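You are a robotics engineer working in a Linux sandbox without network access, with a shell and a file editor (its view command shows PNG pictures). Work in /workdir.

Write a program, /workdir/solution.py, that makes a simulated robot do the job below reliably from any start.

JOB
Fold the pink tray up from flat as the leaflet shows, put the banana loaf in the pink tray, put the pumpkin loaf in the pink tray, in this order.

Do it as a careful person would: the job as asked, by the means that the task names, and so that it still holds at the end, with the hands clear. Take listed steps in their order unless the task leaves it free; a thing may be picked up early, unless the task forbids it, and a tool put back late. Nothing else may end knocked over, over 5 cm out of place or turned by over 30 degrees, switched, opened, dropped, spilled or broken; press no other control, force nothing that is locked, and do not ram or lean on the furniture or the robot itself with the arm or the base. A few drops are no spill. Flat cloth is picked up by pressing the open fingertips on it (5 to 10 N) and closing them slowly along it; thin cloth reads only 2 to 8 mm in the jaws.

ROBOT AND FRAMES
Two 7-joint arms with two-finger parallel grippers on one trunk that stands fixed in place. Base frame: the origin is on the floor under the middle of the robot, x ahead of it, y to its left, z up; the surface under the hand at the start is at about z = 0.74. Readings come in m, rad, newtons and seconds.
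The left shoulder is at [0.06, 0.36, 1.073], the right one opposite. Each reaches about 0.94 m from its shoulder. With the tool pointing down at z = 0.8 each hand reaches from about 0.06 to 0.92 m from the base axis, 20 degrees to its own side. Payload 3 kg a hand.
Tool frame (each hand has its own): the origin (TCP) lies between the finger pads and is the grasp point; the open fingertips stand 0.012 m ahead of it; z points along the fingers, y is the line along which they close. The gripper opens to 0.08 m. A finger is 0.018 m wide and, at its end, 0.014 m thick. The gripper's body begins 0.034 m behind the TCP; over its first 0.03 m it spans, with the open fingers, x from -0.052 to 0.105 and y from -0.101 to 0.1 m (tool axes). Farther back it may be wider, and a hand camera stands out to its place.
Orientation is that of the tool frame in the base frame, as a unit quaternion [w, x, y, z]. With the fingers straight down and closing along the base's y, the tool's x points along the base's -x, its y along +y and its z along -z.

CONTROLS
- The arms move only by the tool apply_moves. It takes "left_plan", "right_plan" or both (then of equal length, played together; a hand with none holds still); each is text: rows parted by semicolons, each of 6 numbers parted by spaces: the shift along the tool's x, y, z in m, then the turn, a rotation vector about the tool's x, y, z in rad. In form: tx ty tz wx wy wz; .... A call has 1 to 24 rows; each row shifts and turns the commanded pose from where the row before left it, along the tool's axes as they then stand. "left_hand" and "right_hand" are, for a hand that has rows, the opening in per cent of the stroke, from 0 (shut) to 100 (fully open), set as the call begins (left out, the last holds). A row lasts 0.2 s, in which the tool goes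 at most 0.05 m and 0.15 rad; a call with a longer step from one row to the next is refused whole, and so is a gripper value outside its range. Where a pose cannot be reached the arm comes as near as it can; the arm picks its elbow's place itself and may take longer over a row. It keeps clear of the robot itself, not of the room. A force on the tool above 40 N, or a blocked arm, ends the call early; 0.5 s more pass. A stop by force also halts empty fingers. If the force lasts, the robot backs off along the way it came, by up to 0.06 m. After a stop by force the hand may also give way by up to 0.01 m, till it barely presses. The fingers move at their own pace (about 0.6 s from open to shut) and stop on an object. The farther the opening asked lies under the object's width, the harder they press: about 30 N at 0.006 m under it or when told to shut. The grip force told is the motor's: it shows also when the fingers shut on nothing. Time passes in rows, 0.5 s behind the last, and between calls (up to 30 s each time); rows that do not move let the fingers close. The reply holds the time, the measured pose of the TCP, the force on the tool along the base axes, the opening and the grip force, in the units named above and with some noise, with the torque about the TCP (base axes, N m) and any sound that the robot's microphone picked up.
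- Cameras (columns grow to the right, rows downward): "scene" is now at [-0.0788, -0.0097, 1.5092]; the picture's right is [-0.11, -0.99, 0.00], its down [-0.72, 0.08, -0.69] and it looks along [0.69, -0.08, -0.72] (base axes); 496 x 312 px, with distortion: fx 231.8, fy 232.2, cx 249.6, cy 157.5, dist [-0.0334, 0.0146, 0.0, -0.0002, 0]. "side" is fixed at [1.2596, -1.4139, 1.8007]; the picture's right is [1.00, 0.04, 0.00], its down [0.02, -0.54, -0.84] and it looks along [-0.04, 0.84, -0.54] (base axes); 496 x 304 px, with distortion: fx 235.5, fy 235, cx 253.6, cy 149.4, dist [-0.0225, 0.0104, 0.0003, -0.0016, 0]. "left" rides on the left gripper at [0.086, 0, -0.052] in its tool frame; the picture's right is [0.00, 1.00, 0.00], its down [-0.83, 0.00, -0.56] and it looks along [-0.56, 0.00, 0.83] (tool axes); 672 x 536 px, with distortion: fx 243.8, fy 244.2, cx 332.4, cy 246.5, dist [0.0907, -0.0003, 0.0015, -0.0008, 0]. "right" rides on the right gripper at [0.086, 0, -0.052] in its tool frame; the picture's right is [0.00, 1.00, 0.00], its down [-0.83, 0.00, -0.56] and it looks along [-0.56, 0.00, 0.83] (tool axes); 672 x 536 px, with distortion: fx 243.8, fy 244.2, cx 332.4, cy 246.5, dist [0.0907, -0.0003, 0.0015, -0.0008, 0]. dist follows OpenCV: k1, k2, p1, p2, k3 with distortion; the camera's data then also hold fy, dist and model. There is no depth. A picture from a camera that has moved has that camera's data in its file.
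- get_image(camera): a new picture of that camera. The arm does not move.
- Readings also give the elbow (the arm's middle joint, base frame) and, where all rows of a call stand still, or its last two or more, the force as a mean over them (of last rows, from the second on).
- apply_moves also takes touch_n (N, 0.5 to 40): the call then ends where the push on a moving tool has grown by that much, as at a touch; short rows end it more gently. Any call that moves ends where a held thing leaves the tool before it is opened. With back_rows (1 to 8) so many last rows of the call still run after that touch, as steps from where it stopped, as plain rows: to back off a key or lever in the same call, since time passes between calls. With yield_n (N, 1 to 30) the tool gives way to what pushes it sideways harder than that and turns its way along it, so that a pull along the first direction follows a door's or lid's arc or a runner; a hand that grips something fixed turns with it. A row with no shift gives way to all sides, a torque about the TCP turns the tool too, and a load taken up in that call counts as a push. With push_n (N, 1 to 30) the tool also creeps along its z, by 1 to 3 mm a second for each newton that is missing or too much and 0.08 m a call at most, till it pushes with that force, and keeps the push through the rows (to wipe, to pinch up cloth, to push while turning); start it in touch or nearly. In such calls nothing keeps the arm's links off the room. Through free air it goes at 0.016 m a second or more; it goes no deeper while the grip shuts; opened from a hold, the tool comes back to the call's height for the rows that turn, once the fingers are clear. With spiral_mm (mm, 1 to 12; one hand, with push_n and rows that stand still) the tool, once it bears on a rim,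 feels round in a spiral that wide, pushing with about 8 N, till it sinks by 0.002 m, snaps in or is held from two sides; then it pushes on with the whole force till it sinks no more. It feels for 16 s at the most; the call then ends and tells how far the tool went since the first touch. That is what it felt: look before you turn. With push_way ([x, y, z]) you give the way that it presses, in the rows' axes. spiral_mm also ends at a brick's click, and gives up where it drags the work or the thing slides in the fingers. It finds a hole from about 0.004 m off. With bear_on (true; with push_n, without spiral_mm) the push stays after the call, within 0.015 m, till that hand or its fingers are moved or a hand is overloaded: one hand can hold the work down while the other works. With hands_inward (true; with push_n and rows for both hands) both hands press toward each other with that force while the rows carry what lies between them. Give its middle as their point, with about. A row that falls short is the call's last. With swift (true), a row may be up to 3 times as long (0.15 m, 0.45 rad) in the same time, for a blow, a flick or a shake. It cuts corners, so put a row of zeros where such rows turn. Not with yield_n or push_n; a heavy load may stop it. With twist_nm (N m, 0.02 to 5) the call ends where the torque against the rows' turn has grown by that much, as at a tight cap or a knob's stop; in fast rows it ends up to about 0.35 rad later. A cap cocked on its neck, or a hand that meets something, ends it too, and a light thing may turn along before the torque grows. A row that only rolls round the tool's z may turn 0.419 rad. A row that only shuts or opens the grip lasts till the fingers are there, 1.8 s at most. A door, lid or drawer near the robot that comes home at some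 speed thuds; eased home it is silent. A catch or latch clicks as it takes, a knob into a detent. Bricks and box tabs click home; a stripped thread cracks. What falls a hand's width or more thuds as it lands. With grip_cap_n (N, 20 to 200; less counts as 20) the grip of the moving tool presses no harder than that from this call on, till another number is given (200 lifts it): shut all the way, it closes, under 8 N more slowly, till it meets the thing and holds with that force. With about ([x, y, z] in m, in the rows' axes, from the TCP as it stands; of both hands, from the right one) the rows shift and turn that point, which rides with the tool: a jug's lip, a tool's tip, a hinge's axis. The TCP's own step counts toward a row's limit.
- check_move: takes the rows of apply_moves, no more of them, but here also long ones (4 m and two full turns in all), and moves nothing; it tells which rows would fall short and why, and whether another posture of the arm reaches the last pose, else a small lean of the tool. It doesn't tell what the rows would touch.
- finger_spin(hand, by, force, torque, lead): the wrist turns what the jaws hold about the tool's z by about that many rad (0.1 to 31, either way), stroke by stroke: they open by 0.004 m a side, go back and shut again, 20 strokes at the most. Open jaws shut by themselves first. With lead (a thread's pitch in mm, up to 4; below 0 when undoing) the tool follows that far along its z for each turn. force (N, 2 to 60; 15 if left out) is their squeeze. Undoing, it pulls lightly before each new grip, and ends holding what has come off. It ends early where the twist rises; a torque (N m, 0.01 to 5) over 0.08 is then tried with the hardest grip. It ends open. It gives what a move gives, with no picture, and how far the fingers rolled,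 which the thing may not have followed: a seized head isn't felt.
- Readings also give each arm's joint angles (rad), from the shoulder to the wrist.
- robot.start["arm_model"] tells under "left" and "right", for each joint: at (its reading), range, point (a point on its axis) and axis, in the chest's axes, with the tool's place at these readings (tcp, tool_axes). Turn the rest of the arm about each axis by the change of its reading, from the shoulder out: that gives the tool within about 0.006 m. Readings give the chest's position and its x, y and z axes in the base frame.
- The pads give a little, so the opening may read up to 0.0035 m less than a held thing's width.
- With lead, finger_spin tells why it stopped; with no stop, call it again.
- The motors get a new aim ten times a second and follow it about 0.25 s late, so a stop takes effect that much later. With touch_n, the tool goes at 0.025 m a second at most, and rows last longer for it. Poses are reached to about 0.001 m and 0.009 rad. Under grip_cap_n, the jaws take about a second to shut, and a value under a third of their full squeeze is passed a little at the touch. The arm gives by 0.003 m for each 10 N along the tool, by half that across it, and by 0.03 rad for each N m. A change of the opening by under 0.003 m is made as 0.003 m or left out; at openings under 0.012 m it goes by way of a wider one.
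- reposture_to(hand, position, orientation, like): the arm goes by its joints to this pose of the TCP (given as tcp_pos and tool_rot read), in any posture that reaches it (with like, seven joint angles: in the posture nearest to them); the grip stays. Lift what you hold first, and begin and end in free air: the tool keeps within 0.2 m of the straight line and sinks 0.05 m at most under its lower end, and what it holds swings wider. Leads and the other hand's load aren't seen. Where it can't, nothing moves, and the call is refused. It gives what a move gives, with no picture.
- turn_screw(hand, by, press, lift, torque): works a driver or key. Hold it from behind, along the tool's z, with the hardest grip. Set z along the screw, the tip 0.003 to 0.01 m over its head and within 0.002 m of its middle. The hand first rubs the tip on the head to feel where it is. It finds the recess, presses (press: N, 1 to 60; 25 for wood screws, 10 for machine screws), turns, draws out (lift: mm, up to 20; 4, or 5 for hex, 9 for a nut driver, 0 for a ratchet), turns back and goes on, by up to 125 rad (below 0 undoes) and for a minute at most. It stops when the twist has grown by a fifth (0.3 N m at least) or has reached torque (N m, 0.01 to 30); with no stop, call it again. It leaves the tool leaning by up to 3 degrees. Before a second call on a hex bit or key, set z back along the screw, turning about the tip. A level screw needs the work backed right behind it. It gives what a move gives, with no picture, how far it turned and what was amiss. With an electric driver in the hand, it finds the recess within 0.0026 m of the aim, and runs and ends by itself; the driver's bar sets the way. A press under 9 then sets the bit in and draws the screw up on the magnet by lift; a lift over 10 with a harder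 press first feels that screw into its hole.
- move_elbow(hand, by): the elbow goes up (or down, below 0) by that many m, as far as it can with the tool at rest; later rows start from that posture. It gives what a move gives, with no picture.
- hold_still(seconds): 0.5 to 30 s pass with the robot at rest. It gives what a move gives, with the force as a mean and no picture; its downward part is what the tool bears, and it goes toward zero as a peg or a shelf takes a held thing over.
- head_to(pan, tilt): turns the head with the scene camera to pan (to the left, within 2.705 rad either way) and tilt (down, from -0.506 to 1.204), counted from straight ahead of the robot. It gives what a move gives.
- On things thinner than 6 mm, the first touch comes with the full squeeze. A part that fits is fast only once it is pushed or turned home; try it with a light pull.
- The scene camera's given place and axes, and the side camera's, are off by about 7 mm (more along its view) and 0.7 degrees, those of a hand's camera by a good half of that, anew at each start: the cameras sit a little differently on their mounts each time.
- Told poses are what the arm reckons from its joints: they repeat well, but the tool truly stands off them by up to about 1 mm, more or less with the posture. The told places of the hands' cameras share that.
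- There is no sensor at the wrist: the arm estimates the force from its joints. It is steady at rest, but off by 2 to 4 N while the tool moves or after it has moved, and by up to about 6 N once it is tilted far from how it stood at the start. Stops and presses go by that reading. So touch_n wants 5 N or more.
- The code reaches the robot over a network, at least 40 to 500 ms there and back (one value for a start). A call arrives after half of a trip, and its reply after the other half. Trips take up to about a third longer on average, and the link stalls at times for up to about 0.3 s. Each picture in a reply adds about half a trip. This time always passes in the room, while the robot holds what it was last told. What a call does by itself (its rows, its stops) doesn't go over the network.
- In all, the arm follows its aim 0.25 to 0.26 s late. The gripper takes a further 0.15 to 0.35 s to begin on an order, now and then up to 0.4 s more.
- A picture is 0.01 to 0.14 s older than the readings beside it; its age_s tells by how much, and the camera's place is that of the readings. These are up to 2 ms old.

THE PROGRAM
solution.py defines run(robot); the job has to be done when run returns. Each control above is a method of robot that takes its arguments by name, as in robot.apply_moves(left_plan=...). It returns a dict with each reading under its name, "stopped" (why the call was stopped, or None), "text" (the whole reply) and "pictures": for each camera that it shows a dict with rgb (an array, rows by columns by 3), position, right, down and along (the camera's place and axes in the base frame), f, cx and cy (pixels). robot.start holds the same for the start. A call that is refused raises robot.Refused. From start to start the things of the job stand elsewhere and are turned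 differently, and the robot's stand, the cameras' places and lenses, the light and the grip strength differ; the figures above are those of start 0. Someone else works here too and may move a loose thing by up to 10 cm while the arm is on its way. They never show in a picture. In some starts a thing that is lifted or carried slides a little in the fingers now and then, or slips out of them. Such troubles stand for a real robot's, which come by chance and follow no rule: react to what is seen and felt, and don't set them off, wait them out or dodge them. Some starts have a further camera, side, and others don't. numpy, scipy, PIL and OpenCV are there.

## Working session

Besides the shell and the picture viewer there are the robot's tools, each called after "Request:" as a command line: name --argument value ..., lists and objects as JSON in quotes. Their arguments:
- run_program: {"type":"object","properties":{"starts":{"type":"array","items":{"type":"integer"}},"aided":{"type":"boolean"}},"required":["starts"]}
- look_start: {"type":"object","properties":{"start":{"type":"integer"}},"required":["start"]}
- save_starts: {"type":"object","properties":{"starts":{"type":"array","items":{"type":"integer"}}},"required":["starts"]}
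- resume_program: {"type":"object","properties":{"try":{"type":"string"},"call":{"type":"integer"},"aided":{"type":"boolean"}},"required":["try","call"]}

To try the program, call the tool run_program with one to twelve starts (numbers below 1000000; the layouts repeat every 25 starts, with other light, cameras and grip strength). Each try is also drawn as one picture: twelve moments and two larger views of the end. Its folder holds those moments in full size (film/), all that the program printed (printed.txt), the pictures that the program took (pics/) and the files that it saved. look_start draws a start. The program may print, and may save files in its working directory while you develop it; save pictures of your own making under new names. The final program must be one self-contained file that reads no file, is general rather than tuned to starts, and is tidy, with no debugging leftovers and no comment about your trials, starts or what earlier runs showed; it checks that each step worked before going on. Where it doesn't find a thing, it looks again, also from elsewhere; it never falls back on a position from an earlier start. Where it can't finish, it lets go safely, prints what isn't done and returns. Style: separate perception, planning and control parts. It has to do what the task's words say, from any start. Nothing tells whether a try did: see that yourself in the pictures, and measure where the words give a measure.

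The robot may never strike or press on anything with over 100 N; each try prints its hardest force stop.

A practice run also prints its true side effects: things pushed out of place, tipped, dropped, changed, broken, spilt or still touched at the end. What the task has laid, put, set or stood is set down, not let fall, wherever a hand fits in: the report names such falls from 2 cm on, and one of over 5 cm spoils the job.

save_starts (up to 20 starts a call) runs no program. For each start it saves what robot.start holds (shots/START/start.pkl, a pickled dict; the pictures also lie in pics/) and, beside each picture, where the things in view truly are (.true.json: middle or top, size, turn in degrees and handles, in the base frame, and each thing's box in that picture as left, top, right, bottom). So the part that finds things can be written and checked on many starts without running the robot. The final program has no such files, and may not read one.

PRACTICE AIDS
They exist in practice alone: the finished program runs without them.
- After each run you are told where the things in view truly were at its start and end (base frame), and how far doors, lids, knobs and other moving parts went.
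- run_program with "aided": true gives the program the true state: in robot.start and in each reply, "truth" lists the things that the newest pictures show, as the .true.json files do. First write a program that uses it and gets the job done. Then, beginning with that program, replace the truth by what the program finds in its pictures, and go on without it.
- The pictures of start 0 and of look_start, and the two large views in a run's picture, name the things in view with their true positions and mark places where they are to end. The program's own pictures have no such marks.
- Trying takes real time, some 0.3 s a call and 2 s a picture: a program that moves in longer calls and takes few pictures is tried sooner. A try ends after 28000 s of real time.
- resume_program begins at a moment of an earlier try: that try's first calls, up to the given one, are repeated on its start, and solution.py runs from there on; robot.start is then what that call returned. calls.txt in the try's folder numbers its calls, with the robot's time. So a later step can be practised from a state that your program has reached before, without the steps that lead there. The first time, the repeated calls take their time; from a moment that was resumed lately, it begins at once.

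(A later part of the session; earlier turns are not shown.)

Request:
run_program --starts '[0,2,4,6,7,9,11,12,30,33]' --aided true

```text
start 0: the program ran to its end; ended at 719 s after 583 calls; force stops 0; side effects: none; picture: runs/041_start0/film.png
truly, at the start (base frame, m): pink tray middle [0.682, 0.131, 0.741], turned -91.0 degrees; banana loaf middle [0.662, -0.221, 0.771], turned 102.0 degrees; pink tray inside top [0.686, 0.131, 0.743], turned -91.0 degrees; pumpkin loaf middle [0.572, -0.239, 0.771], turned 102.0 degrees; loaf board middle [0.617, -0.23, 0.744], turned 102.0 degrees; pink tray left front ear middle [0.58, 0.248, 0.741], turned to 0.0 degrees (shut 90.0, open 0.0); pink tray left outer wall middle [0.684, 0.241, 0.741], turned to 0.0 degrees (shut 90.0, open 0.0); pink tray left wall top middle [0.684, 0.271, 0.741], turned to 0.0 degrees (shut 90.0, open 0.0); pink tray left inner wall middle [0.685, 0.3, 0.741], turned to 0.0 degrees (shut 90.0, open 0.0); pink tray front wall middle [0.577, 0.132, 0.741], turned to 0.0 degrees (shut 90.0, open 0.0); pink tray left back ear middle [0.788, 0.245, 0.741], turned to 0.0 degrees (shut 90.0, open 0.0); pink tray right front ear middle [0.577, 0.017, 0.741], turned to 0.0 degrees (shut 90.0, open 0.0); pink tray back wall middle [0.788, 0.129, 0.741], turned to -0.0 degrees (shut 90.0, open 0.0); pink tray right inner wall middle [0.68, -0.038, 0.741], turned to 0.0 degrees (shut 90.0, open 0.0); pink tray right outer wall middle [0.681, 0.021, 0.741], turned to 0.0 degrees (shut 90.0, open 0.0); pink tray right wall top middle [0.681, -0.009, 0.741], turned to 0.0 degrees (shut 90.0, open 0.0)
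truly, at the end (base frame, m): pink tray middle [0.571, 0.19, 0.741], turned 1.0 degrees; banana loaf middle [0.569, 0.236, 0.766], turned 2.0 degrees; pink tray inside top [0.571, 0.194, 0.743], turned 1.0 degrees; pumpkin loaf middle [0.577, 0.166, 0.766], turned 0.0 degrees; loaf board middle [0.617, -0.23, 0.744], turned 102.0 degrees; pink tray back wall middle [0.571, 0.269, 0.768], turned to 89.3 degrees (shut 90.0, open 0.0); pink tray left back ear middle [0.491, 0.233, 0.767], turned to 89.6 degrees (shut 90.0, open 0.0); pink tray left wall top middle [0.491, 0.189, 0.795], turned to 89.7 degrees (shut 90.0, open 0.0); pink tray left outer wall middle [0.488, 0.189, 0.768], turned to 89.5 degrees (shut 90.0, open 0.0); pink tray left inner wall middle [0.495, 0.189, 0.768], turned to 89.6 degrees (shut 90.0, open 0.0); pink tray right back ear middle [0.651, 0.234, 0.767], turned to 89.6 degrees (shut 90.0, open 0.0); pink tray right wall top middle [0.652, 0.191, 0.795], turned to 90.4 degrees (shut 90.0, open 0.0); pink tray left front ear middle [0.492, 0.146, 0.767], turned to 89.6 degrees (shut 90.0, open 0.0); pink tray right inner wall middle [0.648, 0.191, 0.768], turned to 88.8 degrees (shut 90.0, open 0.0)
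truly, parts that move: pink tray left front ear turns from 90 (shut) to 0 (open) degrees: 0 at the start, -13.3 to 161.3 on the way, 89.6 at the end; pink tray left outer wall turns from 90 (shut) to 0 (open) degrees: 0 at the start, -0.7 to 90.5 on the way, 89.5 at the end; pink tray left wall top turns from 90 (shut) to 0 (open) degrees: 0 at the start, -0.2 to 99.8 on the way, 89.7 at the end; pink tray left inner wall turns from 90 (shut) to 0 (open) degrees: 0 at the start, 0 to 108.6 on the way, 89.6 at the end; pink tray front wall turns from 90 (shut) to 0 (open) degrees: 0 at the start, 0 to 142.8 on the way, 89.3 at the end; pink tray left back ear turns from 90 (shut) to 0 (open) degrees: 0 at the start, -14.6 to 162 on the way, 89.6 at the end; pink tray right front ear turns from 90 (shut) to 0 (open) degrees: 0 at the start, -13.3 to 161.2 on the way, 89.6 at the end; pink tray back wall turns from 90 (shut) to 0 (open) degrees: -0 at the start, -0 to 143.4 on the way, 89.3 at the end
#444 moving the tray: a pose is out of reach
#451 moving the tray: a pose is out of reach
#458 moving the tray: a pose is out of reach
#465 moving the tray: a pose is out of reach
#583 Not done: folding the tray.
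#583 END real 823

start 2: the program ran to its end; ended at 529 s after 383 calls; force stops 0; side effects: none; picture: runs/041_start2/film.png
truly, at the start (base frame, m): pink tray middle [0.734, 0.159, 0.741], turned 81.0 degrees; banana loaf middle [0.656, -0.284, 0.771], turned -34.0 degrees; pink tray inside top [0.73, 0.159, 0.743], turned 81.0 degrees; pumpkin loaf middle [0.707, -0.208, 0.771], turned -34.0 degrees; loaf board middle [0.682, -0.246, 0.744], turned -34.0 degrees; pink tray left inner wall middle [0.708, -0.009, 0.741], turned to 0.0 degrees (shut 90.0, open 0.0); pink tray back wall middle [0.63, 0.175, 0.741], turned to -0.0 degrees (shut 90.0, open 0.0); pink tray right back ear middle [0.649, 0.289, 0.741], turned to 0.0 degrees (shut 90.0, open 0.0); pink tray left wall top middle [0.712, 0.02, 0.741], turned to 0.0 degrees (shut 90.0, open 0.0); pink tray left back ear middle [0.613, 0.061, 0.741], turned to 0.0 degrees (shut 90.0, open 0.0); pink tray left outer wall middle [0.717, 0.05, 0.741], turned to 0.0 degrees (shut 90.0, open 0.0); pink tray right outer wall middle [0.751, 0.267, 0.741], turned to 0.0 degrees (shut 90.0, open 0.0); pink tray left front ear middle [0.819, 0.028, 0.741], turned to 0.0 degrees (shut 90.0, open 0.0); pink tray right wall top middle [0.756, 0.297, 0.741], turned to 0.0 degrees (shut 90.0, open 0.0); pink tray right inner wall middle [0.76, 0.326, 0.741], turned to 0.0 degrees (shut 90.0, open 0.0); pink tray front wall middle [0.838, 0.142, 0.741], turned to 0.0 degrees (shut 90.0, open 0.0)
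truly, at the end (base frame, m): pink tray middle [0.571, 0.189, 0.741], turned 90.0 degrees; banana loaf middle [0.656, -0.284, 0.771], turned -34.0 degrees; pink tray inside top [0.567, 0.189, 0.743], turned 90.0 degrees; pumpkin loaf middle [0.707, -0.208, 0.771], turned -34.0 degrees; pink tray back wall middle [0.488, 0.189, 0.768], turned to 81.4 degrees (shut 90.0, open 0.0); pink tray right back ear middle [0.524, 0.274, 0.772], turned to 82.4 degrees (shut 90.0, open 0.0); pink tray left front ear middle [0.619, 0.106, 0.772], turned to 85.2 degrees (shut 90.0, open 0.0); pink tray right front ear middle [0.62, 0.273, 0.772], turned to 83.0 degrees (shut 90.0, open 0.0); pink tray front wall middle [0.654, 0.188, 0.768], turned to 80.8 degrees (shut 90.0, open 0.0); pink tray left back ear middle [0.487, 0.074, 0.766], turned to -0.9 degrees (shut 90.0, open 0.0); pink tray right outer wall middle [0.572, 0.299, 0.742], turned to 0.3 degrees (shut 90.0, open 0.0); pink tray left outer wall middle [0.571, 0.079, 0.742], turned to 0.0 degrees (shut 90.0, open 0.0); pink tray right wall top middle [0.572, 0.329, 0.742], turned to -0.1 degrees (shut 90.0, open 0.0); pink tray left wall top middle [0.57, 0.049, 0.742], turned to -0.1 degrees (shut 90.0, open 0.0); pink tray right inner wall middle [0.572, 0.358, 0.742], turned to 0.1 degrees (shut 90.0, open 0.0); pink tray left inner wall middle [0.57, 0.019, 0.742], turned to 0.1 degrees (shut 90.0, open 0.0)
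truly, parts that move: pink tray left inner wall turns from 90 (shut) to 0 (open) degrees: 0 at the start, 0 to 0.2 on the way, 0.1 at the end; pink tray back wall turns from 90 (shut) to 0 (open) degrees: -0 at the start, -0 to 140.9 on the way, 81.4 at the end; pink tray right back ear turns from 90 (shut) to 0 (open) degrees: 0 at the start, -9.3 to 160.3 on the way, 82.4 at the end; pink tray left wall top turns from 90 (shut) to 0 (open) degrees: 0 at the start, -0.2 to 0.1 on the way, -0.1 at the end; pink tray left back ear turns from 90 (shut) to 0 (open) degrees: 0 at the start, -9.3 to 0 on the way, -0.9 at the end; pink tray left outer wall turns from 90 (shut) to 0 (open) degrees: 0 at the start, 0 to 0.2 on the way, 0 at the end; pink tray right outer wall turns from 90 (shut) to 0 (open) degrees: 0 at the start, 0 to 0.4 on the way, 0.3 at the end; pink tray left front ear turns from 90 (shut) to 0 (open) degrees: 0 at the start, -7.7 to 161.2 on the way, 85.2 at the end
#300 tuck ear 2.2: a pose is out of reach
#324 tuck ear 2.2: a pose is out of reach
#348 tuck ear 2.2: a pose is out of reach
#372 tuck ear 2.2: a pose is out of reach
#383 Stopping: tuck ear 2.2 did not succeed in 4 tries.
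#383 Not done: folding the tray, putting the banana loaf in the tray, putting the pumpkin loaf in the tray.
#383 END real 562

start 4: the program ran to its end; ended at 740 s after 609 calls; force stops 0; side effects: none; picture: runs/041_start4/film.png
truly, at the start (base frame, m): pink tray middle [0.703, 0.096, 0.741], turned 63.0 degrees; banana loaf middle [0.672, -0.237, 0.771], turned 89.0 degrees; pink tray inside top [0.7, 0.098, 0.743], turned 63.0 degrees; pumpkin loaf middle [0.58, -0.236, 0.771], turned 89.0 degrees; pink tray back wall middle [0.609, 0.145, 0.741], turned to -0.0 degrees (shut 90.0, open 0.0); pink tray right back ear middle [0.664, 0.247, 0.741], turned to 0.0 degrees (shut 90.0, open 0.0); loaf board middle [0.626, -0.236, 0.744], turned 89.0 degrees; pink tray right outer wall middle [0.754, 0.194, 0.741], turned to 0.0 degrees (shut 90.0, open 0.0); pink tray left back ear middle [0.557, 0.042, 0.741], turned to 0.0 degrees (shut 90.0, open 0.0); pink tray right wall top middle [0.768, 0.22, 0.741], turned to 0.0 degrees (shut 90.0, open 0.0); pink tray right inner wall middle [0.781, 0.246, 0.741], turned to 0.0 degrees (shut 90.0, open 0.0); pink tray left outer wall middle [0.652, -0.002, 0.741], turned to 0.0 degrees (shut 90.0, open 0.0); pink tray left inner wall middle [0.625, -0.054, 0.741], turned to 0.0 degrees (shut 90.0, open 0.0); pink tray left wall top middle [0.639, -0.028, 0.741], turned to 0.0 degrees (shut 90.0, open 0.0); pink tray front wall middle [0.797, 0.047, 0.741], turned to 0.0 degrees (shut 90.0, open 0.0); pink tray right front ear middle [0.849, 0.15, 0.741], turned to 0.0 degrees (shut 90.0, open 0.0)
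truly, at the end (base frame, m): pink tray middle [0.615, 0.19, 0.741], turned 1.0 degrees; banana loaf middle [0.611, 0.238, 0.766], turned 2.0 degrees; pink tray inside top [0.615, 0.194, 0.743], turned 1.0 degrees; pumpkin loaf middle [0.614, 0.167, 0.766], turned 0.0 degrees; loaf board middle [0.626, -0.236, 0.744], turned 89.0 degrees; pink tray back wall middle [0.615, 0.269, 0.768], turned to 89.3 degrees (shut 90.0, open 0.0); pink tray left back ear middle [0.535, 0.232, 0.767], turned to 89.6 degrees (shut 90.0, open 0.0); pink tray left wall top middle [0.535, 0.189, 0.795], turned to 89.9 degrees (shut 90.0, open 0.0); pink tray left outer wall middle [0.532, 0.189, 0.768], turned to 89.5 degrees (shut 90.0, open 0.0); pink tray left inner wall middle [0.539, 0.189, 0.768], turned to 89.3 degrees (shut 90.0, open 0.0); pink tray right back ear middle [0.695, 0.234, 0.767], turned to 89.6 degrees (shut 90.0, open 0.0)
truly, parts that move: pink tray back wall turns from 90 (shut) to 0 (open) degrees: -0 at the start, -0 to 140.7 on the way, 89.3 at the end; pink tray right back ear turns from 90 (shut) to 0 (open) degrees: 0 at the start, -8.9 to 159.8 on the way, 89.6 at the end; pink tray right outer wall turns from 90 (shut) to 0 (open) degrees: 0 at the start, -0.9 to 90.5 on the way, 89.5 at the end; pink tray left back ear turns from 90 (shut) to 0 (open) degrees: 0 at the start, -8.9 to 161.8 on the way, 89.6 at the end; pink tray right wall top turns from 90 (shut) to 0 (open) degrees: 0 at the start, -0.4 to 99.3 on the way, 88.3 at the end; pink tray right inner wall turns from 90 (shut) to 0 (open) degrees: 0 at the start, -0.3 to 109.9 on the way, 90.9 at the end; pink tray left outer wall turns from 90 (shut) to 0 (open) degrees: 0 at the start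, -1 to 90.5 on the way, 89.5 at the end; pink tray left inner wall turns from 90 (shut) to 0 (open) degrees: 0 at the start, 0 to 109.1 on the way, 89.3 at the end
#470 moving the tray: a pose is out of reach
#477 moving the tray: a pose is out of reach
#484 moving the tray: a pose is out of reach
#491 moving the tray: a pose is out of reach
#609 The tray is folded and both loaves lie in it.
#609 END real 839

start 6: the program ran to its end; ended at 589 s after 383 calls; force stops 0; side effects: none; picture: runs/041_start6/film.png
truly, at the start (base frame, m): pink tray middle [0.703, 0.038, 0.741], turned -99.0 degrees; banana loaf middle [0.645, -0.248, 0.771], turned -144.0 degrees; pink tray inside top [0.707, 0.037, 0.743], turned -99.0 degrees; pumpkin loaf middle [0.7, -0.322, 0.771], turned -144.0 degrees; pink tray left front ear middle [0.617, 0.168, 0.741], turned to 0.0 degrees (shut 90.0, open 0.0); pink tray front wall middle [0.599, 0.054, 0.741], turned to 0.0 degrees (shut 90.0, open 0.0); pink tray left outer wall middle [0.72, 0.147, 0.741], turned to 0.0 degrees (shut 90.0, open 0.0); pink tray left wall top middle [0.724, 0.176, 0.741], turned to 0.0 degrees (shut 90.0, open 0.0); pink tray left inner wall middle [0.728, 0.205, 0.741], turned to 0.0 degrees (shut 90.0, open 0.0); loaf board middle [0.673, -0.285, 0.744], turned -144.0 degrees; pink tray left back ear middle [0.824, 0.137, 0.741], turned to 0.0 degrees (shut 90.0, open 0.0); pink tray right front ear middle [0.583, -0.061, 0.741], turned to 0.0 degrees (shut 90.0, open 0.0); pink tray back wall middle [0.808, 0.022, 0.741], turned to 0.0 degrees (shut 90.0, open 0.0); pink tray right outer wall middle [0.687, -0.071, 0.741], turned to 0.0 degrees (shut 90.0, open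 0.0); pink tray right wall top middle [0.683, -0.1, 0.741], turned to 0.0 degrees (shut 90.0, open 0.0); pink tray right inner wall middle [0.678, -0.129, 0.741], turned to 0.0 degrees (shut 90.0, open 0.0)
truly, at the end (base frame, m): pink tray middle [0.571, 0.189, 0.741], turned -90.0 degrees; banana loaf middle [0.645, -0.248, 0.771], turned -144.0 degrees; pink tray inside top [0.575, 0.189, 0.743], turned -90.0 degrees; pumpkin loaf middle [0.7, -0.322, 0.771], turned -144.0 degrees; pink tray front wall middle [0.487, 0.19, 0.768], turned to 79.6 degrees (shut 90.0, open 0.0); pink tray left front ear middle [0.523, 0.272, 0.773], turned to 85.3 degrees (shut 90.0, open 0.0); pink tray right back ear middle [0.618, 0.105, 0.771], turned to 83.9 degrees (shut 90.0, open 0.0); pink tray left back ear middle [0.619, 0.272, 0.771], turned to 84.5 degrees (shut 90.0, open 0.0); pink tray back wall middle [0.654, 0.189, 0.768], turned to 82.1 degrees (shut 90.0, open 0.0); pink tray right front ear middle [0.486, 0.074, 0.766], turned to -0.8 degrees (shut 90.0, open 0.0); pink tray right outer wall middle [0.57, 0.079, 0.742], turned to 0.1 degrees (shut 90.0, open 0.0); pink tray left outer wall middle [0.571, 0.299, 0.742], turned to 0.0 degrees (shut 90.0, open 0.0); pink tray right wall top middle [0.57, 0.049, 0.742], turned to -0.1 degrees (shut 90.0, open 0.0); pink tray left wall top middle [0.572, 0.329, 0.742], turned to -0.1 degrees (shut 90.0, open 0.0); pink tray right inner wall middle [0.57, 0.02, 0.742], turned to 0.1 degrees (shut 90.0, open 0.0); pink tray left inner wall middle [0.572, 0.358, 0.742], turned to 0.1 degrees (shut 90.0, open 0.0)
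truly, parts that move: pink tray left front ear turns from 90 (shut) to 0 (open) degrees: 0 at the start, -12.2 to 162.8 on the way, 85.3 at the end; pink tray front wall turns from 90 (shut) to 0 (open) degrees: 0 at the start, 0 to 142.2 on the way, 79.6 at the end; pink tray left outer wall turns from 90 (shut) to 0 (open) degrees: 0 at the start, 0 to 0.4 on the way, 0 at the end; pink tray left wall top turns from 90 (shut) to 0 (open) degrees: 0 at the start, -0.2 to 0.1 on the way, -0.1 at the end; pink tray left inner wall turns from 90 (shut) to 0 (open) degrees: 0 at the start, 0 to 0.2 on the way, 0.1 at the end; pink tray left back ear turns from 90 (shut) to 0 (open) degrees: 0 at the start, -13.5 to 161.8 on the way, 84.5 at the end; pink tray right front ear turns from 90 (shut) to 0 (open) degrees: 0 at the start, -12.2 to 0 on the way, -0.8 at the end; pink tray back wall turns from 90 (shut) to 0 (open) degrees: 0 at the start, 0 to 142.9 on the way, 82.1 at the end
#300 tuck ear 2.2: a pose is out of reach
#324 tuck ear 2.2: a pose is out of reach
#348 tuck ear 2.2: a pose is out of reach
#372 tuck ear 2.2: a pose is out of reach
#383 Stopping: tuck ear 2.2 did not succeed in 4 tries.
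#383 Not done: folding the tray, putting the banana loaf in the tray, putting the pumpkin loaf in the tray.
#383 END real 614

start 7: the program ran to its end; ended at 803 s after 613 calls; force stops 0; side effects: none; picture: runs/041_start7/film.png
truly, at the start (base frame, m): pink tray middle [0.687, 0.094, 0.741], turned 66.0 degrees; banana loaf middle [0.712, -0.234, 0.771], turned 171.0 degrees; pink tray inside top [0.684, 0.095, 0.743], turned 66.0 degrees; pumpkin loaf middle [0.697, -0.325, 0.771], turned 171.0 degrees; loaf board middle [0.704, -0.28, 0.744], turned 171.0 degrees; pink tray right back ear middle [0.639, 0.242, 0.741], turned to 0.0 degrees (shut 90.0, open 0.0); pink tray back wall middle [0.591, 0.137, 0.741], turned to -0.0 degrees (shut 90.0, open 0.0); pink tray right outer wall middle [0.732, 0.194, 0.741], turned to 0.0 degrees (shut 90.0, open 0.0); pink tray right wall top middle [0.745, 0.221, 0.741], turned to 0.0 degrees (shut 90.0, open 0.0); pink tray right inner wall middle [0.757, 0.248, 0.741], turned to 0.0 degrees (shut 90.0, open 0.0); pink tray left back ear middle [0.545, 0.031, 0.741], turned to 0.0 degrees (shut 90.0, open 0.0); pink tray left inner wall middle [0.618, -0.061, 0.741], turned to 0.0 degrees (shut 90.0, open 0.0); pink tray left outer wall middle [0.642, -0.007, 0.741], turned to 0.0 degrees (shut 90.0, open 0.0); pink tray left wall top middle [0.63, -0.034, 0.741], turned to 0.0 degrees (shut 90.0, open 0.0); pink tray right front ear middle [0.83, 0.156, 0.741], turned to 0.0 degrees (shut 90.0, open 0.0); pink tray front wall middle [0.784, 0.05, 0.741], turned to 0.0 degrees (shut 90.0, open 0.0)
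truly, at the end (base frame, m): pink tray middle [0.565, 0.192, 0.741], turned 0.0 degrees; banana loaf middle [0.562, 0.24, 0.766], turned -179.0 degrees; pink tray inside top [0.565, 0.196, 0.743], turned 0.0 degrees; pumpkin loaf middle [0.568, 0.168, 0.766], turned -179.0 degrees; loaf board middle [0.704, -0.279, 0.744], turned 171.0 degrees; pink tray back wall middle [0.564, 0.271, 0.768], turned to 89.3 degrees (shut 90.0, open 0.0); pink tray left back ear middle [0.484, 0.235, 0.767], turned to 89.6 degrees (shut 90.0, open 0.0); pink tray left wall top middle [0.484, 0.191, 0.795], turned to 88.8 degrees (shut 90.0, open 0.0); pink tray left outer wall middle [0.481, 0.191, 0.768], turned to 89.5 degrees (shut 90.0, open 0.0); pink tray left inner wall middle [0.488, 0.191, 0.769], turned to 90.5 degrees (shut 90.0, open 0.0); pink tray right back ear middle [0.644, 0.236, 0.767], turned to 89.6 degrees (shut 90.0, open 0.0); pink tray right wall top middle [0.645, 0.192, 0.795], turned to 88.7 degrees (shut 90.0, open 0.0); pink tray right inner wall middle [0.641, 0.192, 0.769], turned to 90.6 degrees (shut 90.0, open 0.0); pink tray left front ear middle [0.485, 0.147, 0.767], turned to 89.6 degrees (shut 90.0, open 0.0); pink tray right outer wall middle [0.648, 0.192, 0.768], turned to 89.5 degrees (shut 90.0, open 0.0)
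truly, parts that move: pink tray right back ear turns from 90 (shut) to 0 (open) degrees: 0 at the start, -10.3 to 157.6 on the way, 89.6 at the end; pink tray back wall turns from 90 (shut) to 0 (open) degrees: -0 at the start, -0 to 141.4 on the way, 89.3 at the end; pink tray right outer wall turns from 90 (shut) to 0 (open) degrees: 0 at the start, -1.6 to 90.5 on the way, 89.5 at the end; pink tray right wall top turns from 90 (shut) to 0 (open) degrees: 0 at the start, -0.4 to 99.2 on the way, 88.7 at the end; pink tray right inner wall turns from 90 (shut) to 0 (open) degrees: 0 at the start, 0 to 111.1 on the way, 90.6 at the end; pink tray left back ear turns from 90 (shut) to 0 (open) degrees: 0 at the start, -10.3 to 164.6 on the way, 89.6 at the end; pink tray left inner wall turns from 90 (shut) to 0 (open) degrees: 0 at the start, 0 to 108.8 on the way, 90.5 at the end; pink tray left outer wall turns from 90 (shut) to 0 (open) degrees: 0 at the start, -1.4 to 90.5 on the way, 89.5 at the end
#469 moving the tray: a pose is out of reach
#476 moving the tray: a pose is out of reach
#483 moving the tray: a pose is out of reach
#490 moving the tray: a pose is out of reach
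#613 Not done: folding the tray.
#613 END real 890

start 9: the program ran to its end; ended at 796 s after 583 calls; force stops 0; side effects: none; picture: runs/041_start9/film.png
truly, at the start (base frame, m): pink tray middle [0.718, 0.069, 0.741], turned -86.0 degrees; banana loaf middle [0.707, -0.33, 0.771], turned 111.0 degrees; pink tray inside top [0.722, 0.069, 0.743], turned -86.0 degrees; pumpkin loaf middle [0.621, -0.363, 0.771], turned 111.0 degrees; loaf board middle [0.664, -0.346, 0.744], turned 111.0 degrees; pink tray left front ear middle [0.606, 0.177, 0.741], turned to 0.0 degrees (shut 90.0, open 0.0); pink tray front wall middle [0.613, 0.061, 0.741], turned to 0.0 degrees (shut 90.0, open 0.0); pink tray left wall top middle [0.708, 0.208, 0.741], turned to 0.0 degrees (shut 90.0, open 0.0); pink tray left outer wall middle [0.71, 0.178, 0.741], turned to 0.0 degrees (shut 90.0, open 0.0); pink tray left inner wall middle [0.706, 0.238, 0.741], turned to 0.0 degrees (shut 90.0, open 0.0); pink tray right front ear middle [0.622, -0.054, 0.741], turned to 0.0 degrees (shut 90.0, open 0.0); pink tray left back ear middle [0.814, 0.191, 0.741], turned to 0.0 degrees (shut 90.0, open 0.0); pink tray right inner wall middle [0.73, -0.1, 0.741], turned to 0.0 degrees (shut 90.0, open 0.0); pink tray right outer wall middle [0.726, -0.041, 0.741], turned to 0.0 degrees (shut 90.0, open 0.0); pink tray right wall top middle [0.728, -0.071, 0.741], turned to 0.0 degrees (shut 90.0, open 0.0); pink tray back wall middle [0.823, 0.076, 0.741], turned to -0.0 degrees (shut 90.0, open 0.0)
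truly, at the end (base frame, m): pink tray middle [0.616, 0.19, 0.741], turned -180.0 degrees; banana loaf middle [0.617, 0.238, 0.766], turned -1.0 degrees; pink tray inside top [0.616, 0.186, 0.743], turned -180.0 degrees; pumpkin loaf middle [0.614, 0.168, 0.766], turned 0.0 degrees; loaf board middle [0.664, -0.346, 0.744], turned 111.0 degrees; pink tray front wall middle [0.616, 0.269, 0.768], turned to 89.3 degrees (shut 90.0, open 0.0); pink tray right front ear middle [0.536, 0.234, 0.767], turned to 89.6 degrees (shut 90.0, open 0.0); pink tray right wall top middle [0.536, 0.19, 0.795], turned to 89.3 degrees (shut 90.0, open 0.0); pink tray right outer wall middle [0.533, 0.19, 0.768], turned to 89.5 degrees (shut 90.0, open 0.0); pink tray right inner wall middle [0.54, 0.19, 0.768], turned to 89.9 degrees (shut 90.0, open 0.0); pink tray left front ear middle [0.696, 0.234, 0.767], turned to 89.6 degrees (shut 90.0, open 0.0)
truly, parts that move: pink tray left front ear turns from 90 (shut) to 0 (open) degrees: 0 at the start, -7.6 to 161.2 on the way, 89.6 at the end; pink tray front wall turns from 90 (shut) to 0 (open) degrees: 0 at the start, 0 to 140.1 on the way, 89.3 at the end; pink tray left wall top turns from 90 (shut) to 0 (open) degrees: 0 at the start, -0.2 to 99.2 on the way, 88.9 at the end; pink tray left outer wall turns from 90 (shut) to 0 (open) degrees: 0 at the start, -1 to 90.5 on the way, 89.5 at the end; pink tray left inner wall turns from 90 (shut) to 0 (open) degrees: 0 at the start, 0 to 109.4 on the way, 90.3 at the end; pink tray right front ear turns from 90 (shut) to 0 (open) degrees: 0 at the start, -7.6 to 161.2 on the way, 89.6 at the end; pink tray left back ear turns from 90 (shut) to 0 (open) degrees: 0 at the start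, -10.2 to 160.1 on the way, 89.6 at the end; pink tray right inner wall turns from 90 (shut) to 0 (open) degrees: 0 at the start, 0 to 108.4 on the way, 89.9 at the end
#444 moving the tray: a pose is out of reach
#451 moving the tray: a pose is out of reach
#458 moving the tray: a pose is out of reach
#465 moving the tray: a pose is out of reach
#583 The tray is folded and both loaves lie in it.
#583 END real 877

start 11: the program ran to its end; ended at 776 s after 604 calls; force stops 0; side effects: none; picture: runs/041_start11/film.png
truly, at the start (base frame, m): pink tray middle [0.723, 0.046, 0.741], turned -83.0 degrees; banana loaf middle [0.682, -0.377, 0.771], turned 44.0 degrees; pink tray inside top [0.727, 0.046, 0.743], turned -83.0 degrees; pumpkin loaf middle [0.618, -0.311, 0.771], turned 44.0 degrees; pink tray left front ear middle [0.606, 0.149, 0.741], turned to 0.0 degrees (shut 90.0, open 0.0); pink tray front wall middle [0.618, 0.034, 0.741], turned to 0.0 degrees (shut 90.0, open 0.0); pink tray left outer wall middle [0.71, 0.155, 0.741], turned to 0.0 degrees (shut 90.0, open 0.0); pink tray left wall top middle [0.707, 0.185, 0.741], turned to 0.0 degrees (shut 90.0, open 0.0); pink tray left inner wall middle [0.703, 0.214, 0.741], turned to 0.0 degrees (shut 90.0, open 0.0); pink tray right front ear middle [0.633, -0.081, 0.741], turned to 0.0 degrees (shut 90.0, open 0.0); loaf board middle [0.65, -0.344, 0.744], turned 44.0 degrees; pink tray right outer wall middle [0.736, -0.063, 0.741], turned to 0.0 degrees (shut 90.0, open 0.0); pink tray left back ear middle [0.813, 0.173, 0.741], turned to 0.0 degrees (shut 90.0, open 0.0); pink tray right wall top middle [0.739, -0.093, 0.741], turned to 0.0 degrees (shut 90.0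, open 0.0); pink tray back wall middle [0.828, 0.058, 0.741], turned to -0.0 degrees (shut 90.0, open 0.0); pink tray right inner wall middle [0.742, -0.122, 0.741], turned to 0.0 degrees (shut 90.0, open 0.0)
truly, at the end (base frame, m): pink tray middle [0.566, 0.191, 0.741], turned 0.0 degrees; banana loaf middle [0.563, 0.237, 0.766], turned 0.0 degrees; pink tray inside top [0.566, 0.195, 0.743], turned 0.0 degrees; pumpkin loaf middle [0.564, 0.167, 0.766], turned 0.0 degrees; loaf board middle [0.65, -0.344, 0.744], turned 44.0 degrees; pink tray back wall middle [0.566, 0.271, 0.768], turned to 89.3 degrees (shut 90.0, open 0.0); pink tray left back ear middle [0.486, 0.235, 0.767], turned to 89.6 degrees (shut 90.0, open 0.0); pink tray left wall top middle [0.486, 0.192, 0.794], turned to 90.6 degrees (shut 90.0, open 0.0); pink tray left outer wall middle [0.482, 0.192, 0.768], turned to 89.5 degrees (shut 90.0, open 0.0); pink tray left inner wall middle [0.489, 0.192, 0.768], turned to 88.6 degrees (shut 90.0, open 0.0); pink tray right back ear middle [0.646, 0.235, 0.767], turned to 89.6 degrees (shut 90.0, open 0.0); pink tray right wall top middle [0.646, 0.191, 0.795], turned to 89.0 degrees (shut 90.0, open 0.0); pink tray left front ear middle [0.486, 0.148, 0.767], turned to 89.6 degrees (shut 90.0, open 0.0); pink tray right inner wall middle [0.642, 0.191, 0.769], turned to 90.3 degrees (shut 90.0, open 0.0)
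truly, parts that move: pink tray left front ear turns from 90 (shut) to 0 (open) degrees: 0 at the start, -12.3 to 158.5 on the way, 89.6 at the end; pink tray front wall turns from 90 (shut) to 0 (open) degrees: 0 at the start, 0 to 142.3 on the way, 89.3 at the end; pink tray left outer wall turns from 90 (shut) to 0 (open) degrees: 0 at the start, -0.9 to 90.5 on the way, 89.5 at the end; pink tray left wall top turns from 90 (shut) to 0 (open) degrees: 0 at the start, -0.2 to 99.7 on the way, 90.6 at the end; pink tray left inner wall turns from 90 (shut) to 0 (open) degrees: 0 at the start, 0 to 108.5 on the way, 88.6 at the end; pink tray right front ear turns from 90 (shut) to 0 (open) degrees: 0 at the start, -12.3 to 165.1 on the way, 89.6 at the end; pink tray right outer wall turns from 90 (shut) to 0 (open) degrees: 0 at the start, -0.1 to 90.5 on the way, 89.5 at the end; pink tray left back ear turns from 90 (shut) to 0 (open) degrees: 0 at the start, -13.9 to 162.7 on the way, 89.6 at the end
#465 moving the tray: a pose is out of reach
#472 moving the tray: a pose is out of reach
#479 moving the tray: a pose is out of reach
#486 moving the tray: a pose is out of reach
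#604 The tray is folded and both loaves lie in it.
#604 END real 858

start 12: the program ran to its end; ended at 602 s after 383 calls; force stops 0; side effects: none; picture: runs/041_start12/film.png
truly, at the start (base frame, m): pink tray middle [0.678, 0.049, 0.741], turned -104.0 degrees; banana loaf middle [0.758, -0.364, 0.771], turned 107.0 degrees; pink tray inside top [0.682, 0.048, 0.743], turned -104.0 degrees; pumpkin loaf middle [0.67, -0.39, 0.771], turned 107.0 degrees; pink tray front wall middle [0.576, 0.074, 0.741], turned to 0.0 degrees (shut 90.0, open 0.0); pink tray right front ear middle [0.55, -0.039, 0.741], turned to 0.0 degrees (shut 90.0, open 0.0); pink tray left front ear middle [0.604, 0.186, 0.741], turned to 0.0 degrees (shut 90.0, open 0.0); pink tray right outer wall middle [0.652, -0.058, 0.741], turned to 0.0 degrees (shut 90.0, open 0.0); pink tray right wall top middle [0.645, -0.087, 0.741], turned to 0.0 degrees (shut 90.0, open 0.0); pink tray left outer wall middle [0.704, 0.155, 0.741], turned to 0.0 degrees (shut 90.0, open 0.0); pink tray right inner wall middle [0.638, -0.116, 0.741], turned to 0.0 degrees (shut 90.0, open 0.0); pink tray left wall top middle [0.712, 0.184, 0.741], turned to 0.0 degrees (shut 90.0, open 0.0); loaf board middle [0.714, -0.377, 0.744], turned 107.0 degrees; pink tray left inner wall middle [0.719, 0.213, 0.741], turned to 0.0 degrees (shut 90.0, open 0.0); pink tray back wall middle [0.781, 0.023, 0.741], turned to 0.0 degrees (shut 90.0, open 0.0); pink tray right back ear middle [0.752, -0.088, 0.741], turned to 0.0 degrees (shut 90.0, open 0.0)
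truly, at the end (base frame, m): pink tray middle [0.563, 0.192, 0.741], turned -89.0 degrees; banana loaf middle [0.758, -0.364, 0.771], turned 107.0 degrees; pink tray inside top [0.567, 0.192, 0.743], turned -89.0 degrees; pumpkin loaf middle [0.67, -0.39, 0.771], turned 107.0 degrees; pink tray front wall middle [0.48, 0.19, 0.768], turned to 81.1 degrees (shut 90.0, open 0.0); pink tray left front ear middle [0.513, 0.275, 0.772], turned to 83.8 degrees (shut 90.0, open 0.0); pink tray left back ear middle [0.609, 0.277, 0.772], turned to 84.3 degrees (shut 90.0, open 0.0); pink tray right back ear middle [0.613, 0.11, 0.772], turned to 83.8 degrees (shut 90.0, open 0.0); pink tray back wall middle [0.647, 0.194, 0.768], turned to 80.8 degrees (shut 90.0, open 0.0); pink tray right front ear middle [0.483, 0.075, 0.766], turned to -0.8 degrees (shut 90.0, open 0.0); pink tray left outer wall middle [0.561, 0.302, 0.742], turned to 0.1 degrees (shut 90.0, open 0.0); pink tray right outer wall middle [0.566, 0.082, 0.742], turned to 0.2 degrees (shut 90.0, open 0.0); pink tray left wall top middle [0.56, 0.332, 0.742], turned to -0.1 degrees (shut 90.0, open 0.0); pink tray right wall top middle [0.567, 0.052, 0.742], turned to -0.1 degrees (shut 90.0, open 0.0); pink tray left inner wall middle [0.559, 0.362, 0.742], turned to 0.1 degrees (shut 90.0, open 0.0); pink tray right inner wall middle [0.567, 0.023, 0.742], turned to 0.1 degrees (shut 90.0, open 0.0)
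truly, parts that move: pink tray front wall turns from 90 (shut) to 0 (open) degrees: 0 at the start, 0 to 141 on the way, 81.1 at the end; pink tray right front ear turns from 90 (shut) to 0 (open) degrees: 0 at the start, -9.5 to 0 on the way, -0.8 at the end; pink tray left front ear turns from 90 (shut) to 0 (open) degrees: 0 at the start, -9.5 to 159.5 on the way, 83.8 at the end; pink tray right outer wall turns from 90 (shut) to 0 (open) degrees: 0 at the start, 0 to 0.4 on the way, 0.2 at the end; pink tray right wall top turns from 90 (shut) to 0 (open) degrees: 0 at the start, -0.1 to 0.1 on the way, -0.1 at the end; pink tray left outer wall turns from 90 (shut) to 0 (open) degrees: 0 at the start, 0 to 0.2 on the way, 0.1 at the end; pink tray right inner wall turns from 90 (shut) to 0 (open) degrees: 0 at the start, 0 to 0.2 on the way, 0.1 at the end; pink tray left wall top turns from 90 (shut) to 0 (open) degrees: 0 at the start, -0.2 to 0.1 on the way, -0.1 at the end
#300 tuck ear 2.2: a pose is out of reach
#324 tuck ear 2.2: a pose is out of reach
#348 tuck ear 2.2: a pose is out of reach
#372 tuck ear 2.2: a pose is out of reach
#383 Stopping: tuck ear 2.2 did not succeed in 4 tries.
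#383 Not done: folding the tray, putting the banana loaf in the tray, putting the pumpkin loaf in the tray.
#383 END real 621

start 30: the program ran to its end; ended at 747 s after 605 calls; force stops 0; side effects: none; picture: runs/041_start30/film.png
truly, at the start (base frame, m): pink tray middle [0.742, 0.271, 0.741], turned -72.0 degrees; banana loaf middle [0.779, -0.076, 0.771], turned 90.0 degrees; pink tray inside top [0.745, 0.273, 0.743], turned -72.0 degrees; pumpkin loaf middle [0.687, -0.076, 0.771], turned 90.0 degrees; pink tray left front ear middle [0.607, 0.349, 0.741], turned to 0.0 degrees (shut 90.0, open 0.0); pink tray front wall middle [0.641, 0.239, 0.741], turned to 0.0 degrees (shut 90.0, open 0.0); pink tray left outer wall middle [0.708, 0.376, 0.741], turned to 0.0 degrees (shut 90.0, open 0.0); pink tray left wall top middle [0.699, 0.404, 0.741], turned to 0.0 degrees (shut 90.0, open 0.0); pink tray left inner wall middle [0.69, 0.432, 0.741], turned to 0.0 degrees (shut 90.0, open 0.0); pink tray right front ear middle [0.678, 0.129, 0.741], turned to 0.0 degrees (shut 90.0, open 0.0); loaf board middle [0.733, -0.076, 0.744], turned 90.0 degrees; pink tray right outer wall middle [0.775, 0.167, 0.741], turned to 0.0 degrees (shut 90.0, open 0.0); pink tray left back ear middle [0.805, 0.413, 0.741], turned to 0.0 degrees (shut 90.0, open 0.0); pink tray right wall top middle [0.785, 0.138, 0.741], turned to 0.0 degrees (shut 90.0, open 0.0); pink tray back wall middle [0.842, 0.304, 0.741], turned to 0.0 degrees (shut 90.0, open 0.0); pink tray right inner wall middle [0.794, 0.11, 0.741], turned to 0.0 degrees (shut 90.0, open 0.0)
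truly, at the end (base frame, m): pink tray middle [0.614, 0.234, 0.741], turned -179.0 degrees; banana loaf middle [0.61, 0.253, 0.766], turned 2.0 degrees; pink tray inside top [0.614, 0.23, 0.743], turned -179.0 degrees; pumpkin loaf middle [0.687, -0.076, 0.771], turned 90.0 degrees; pink tray right wall top middle [0.534, 0.233, 0.795], turned to 88.2 degrees (shut 90.0, open 0.0); pink tray right back ear middle [0.534, 0.189, 0.767], turned to 89.6 degrees (shut 90.0, open 0.0); pink tray right inner wall middle [0.538, 0.233, 0.769], turned to 91.1 degrees (shut 90.0, open 0.0); pink tray right outer wall middle [0.53, 0.233, 0.768], turned to 89.5 degrees (shut 90.0, open 0.0); pink tray back wall middle [0.615, 0.154, 0.768], turned to 89.3 degrees (shut 90.0, open 0.0); pink tray right front ear middle [0.533, 0.276, 0.767], turned to 89.6 degrees (shut 90.0, open 0.0); pink tray left wall top middle [0.694, 0.235, 0.795], turned to 87.4 degrees (shut 90.0, open 0.0); pink tray front wall middle [0.613, 0.313, 0.768], turned to 89.3 degrees (shut 90.0, open 0.0); pink tray left back ear middle [0.695, 0.191, 0.767], turned to 89.6 degrees (shut 90.0, open 0.0); pink tray left inner wall middle [0.69, 0.235, 0.769], turned to 91.8 degrees (shut 90.0, open 0.0); pink tray left outer wall middle [0.697, 0.235, 0.768], turned to 89.5 degrees (shut 90.0, open 0.0); pink tray left front ear middle [0.693, 0.279, 0.767], turned to 89.6 degrees (shut 90.0, open 0.0)
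truly, parts that move: pink tray left front ear turns from 90 (shut) to 0 (open) degrees: 0 at the start, -6.7 to 162.5 on the way, 89.6 at the end; pink tray front wall turns from 90 (shut) to 0 (open) degrees: 0 at the start, 0 to 139.7 on the way, 89.3 at the end; pink tray left outer wall turns from 90 (shut) to 0 (open) degrees: 0 at the start, -1.3 to 90.5 on the way, 89.5 at the end; pink tray left wall top turns from 90 (shut) to 0 (open) degrees: 0 at the start, -0.2 to 99.1 on the way, 87.4 at the end; pink tray left inner wall turns from 90 (shut) to 0 (open) degrees: 0 at the start, 0 to 111.6 on the way, 91.8 at the end; pink tray right front ear turns from 90 (shut) to 0 (open) degrees: 0 at the start, -6.7 to 162.2 on the way, 89.6 at the end; pink tray right outer wall turns from 90 (shut) to 0 (open) degrees: 0 at the start, -1.6 to 90.5 on the way, 89.5 at the end; pink tray left back ear turns from 90 (shut) to 0 (open) degrees: 0 at the start, -9.3 to 162.2 on the way, 89.6 at the end
#467 moving the tray: a pose is out of reach
#474 moving the tray: a pose is out of reach
#481 moving the tray: a pose is out of reach
#488 moving the tray: a pose is out of reach
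#546 making room: a pose is out of reach
#562 making room: a pose is out of reach
#578 making room: a pose is out of reach
#594 making room: a pose is out of reach
#605 Stopping: making room did not succeed in 4 tries.
#605 Not done: folding the tray, putting the pumpkin loaf in the tray.
#605 END real 839

start 33: the program ran to its end; ended at 824 s after 509 calls; force stops 0; side effects: sale tray left side is still touched; sale tray left inner is still touched; picture: runs/041_start33/film.png
truly, at the start (base frame, m): pink tray middle [0.704, 0.226, 0.741], turned 128.0 degrees; banana loaf middle [0.711, -0.059, 0.771], turned 171.0 degrees; pink tray inside top [0.701, 0.224, 0.743], turned 128.0 degrees; pumpkin loaf middle [0.697, -0.15, 0.771], turned 171.0 degrees; loaf board middle [0.704, -0.105, 0.744], turned 171.0 degrees; pink tray right inner wall middle [0.601, 0.36, 0.741], turned to 0.0 degrees (shut 90.0, open 0.0); pink tray right wall top middle [0.619, 0.337, 0.741], turned to 0.0 degrees (shut 90.0, open 0.0); pink tray right back ear middle [0.551, 0.254, 0.741], turned to 0.0 degrees (shut 90.0, open 0.0); pink tray right outer wall middle [0.637, 0.313, 0.741], turned to 0.0 degrees (shut 90.0, open 0.0); pink tray right front ear middle [0.717, 0.381, 0.741], turned to 0.0 degrees (shut 90.0, open 0.0); pink tray left back ear middle [0.692, 0.071, 0.741], turned to 0.0 degrees (shut 90.0, open 0.0); pink tray back wall middle [0.621, 0.162, 0.741], turned to 0.0 degrees (shut 90.0, open 0.0); pink tray front wall middle [0.788, 0.29, 0.741], turned to 0.0 degrees (shut 90.0, open 0.0); pink tray left inner wall middle [0.808, 0.092, 0.741], turned to 0.0 degrees (shut 90.0, open 0.0); pink tray left wall top middle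 [0.79, 0.115, 0.741], turned to 0.0 degrees (shut 90.0, open 0.0); pink tray left outer wall middle [0.772, 0.139, 0.741], turned to 0.0 degrees (shut 90.0, open 0.0)
truly, at the end (base frame, m): pink tray middle [0.434, -0.312, 0.875], turned -119.0 degrees; banana loaf middle [0.712, -0.06, 0.771], turned 171.0 degrees; pink tray inside top [0.437, -0.312, 0.872], turned -119.0 degrees; pumpkin loaf middle [0.697, -0.151, 0.771], turned 172.0 degrees; pink tray left front ear middle [0.459, -0.271, 0.957], turned to 89.4 degrees (shut 90.0, open 0.0); pink tray left wall top middle [0.506, -0.28, 0.936], turned to 77.4 degrees (shut 90.0, open 0.0); pink tray left outer wall middle [0.488, -0.262, 0.925], turned to 85.6 degrees (shut 90.0, open 0.0); pink tray left inner wall middle [0.485, -0.288, 0.919], turned to 57.7 degrees (shut 90.0, open 0.0); pink tray front wall middle [0.403, -0.338, 0.948], turned to 89.0 degrees (shut 90.0, open 0.0); pink tray left back ear middle [0.513, -0.26, 0.888], turned to 89.3 degrees (shut 90.0, open 0.0); pink tray right front ear middle [0.39, -0.395, 0.884], turned to 89.6 degrees (shut 90.0, open 0.0); pink tray back wall middle [0.501, -0.319, 0.824], turned to 88.0 degrees (shut 90.0, open 0.0); pink tray right inner wall middle [0.419, -0.388, 0.852], turned to 91.5 degrees (shut 90.0, open 0.0); pink tray right outer wall middle [0.416, -0.393, 0.848], turned to 89.5 degrees (shut 90.0, open 0.0); pink tray right back ear middle [0.444, -0.385, 0.815], turned to 89.6 degrees (shut 90.0, open 0.0); loaf board middle [0.704, -0.105, 0.744], turned 171.0 degrees
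truly, parts that move: pink tray right inner wall turns from 90 (shut) to 0 (open) degrees: 0 at the start, 0 to 109.2 on the way, 91.5 at the end; pink tray right wall top turns from 90 (shut) to 0 (open) degrees: 0 at the start, -0.2 to 99.2 on the way, 87.7 at the end; pink tray right back ear turns from 90 (shut) to 0 (open) degrees: 0 at the start, -10 to 161.1 on the way, 89.6 at the end; pink tray right outer wall turns from 90 (shut) to 0 (open) degrees: 0 at the start, -0.1 to 90.5 on the way, 89.5 at the end; pink tray right front ear turns from 90 (shut) to 0 (open) degrees: 0 at the start, -8.9 to 162.4 on the way, 89.6 at the end; pink tray left back ear turns from 90 (shut) to 0 (open) degrees: 0 at the start, -10 to 162.4 on the way, 89.3 at the end; pink tray back wall turns from 90 (shut) to 0 (open) degrees: 0 at the start, 0 to 141.2 on the way, 88 at the end; pink tray front wall turns from 90 (shut) to 0 (open) degrees: 0 at the start, 0 to 140.7 on the way, 89 at the end
#431 roll flap 3.0: the double wall is not in the jaws
#455 folding: the tray cannot be made out
#473 folding: the tray cannot be made out
#491 folding: the tray cannot be made out
#509 folding: the tray cannot be made out
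#509 Stopping: folding did not succeed in 4 tries.
#509 Not done: folding the tray, putting the banana loaf in the tray, putting the pumpkin loaf in the tray.
#509 END real 990
```

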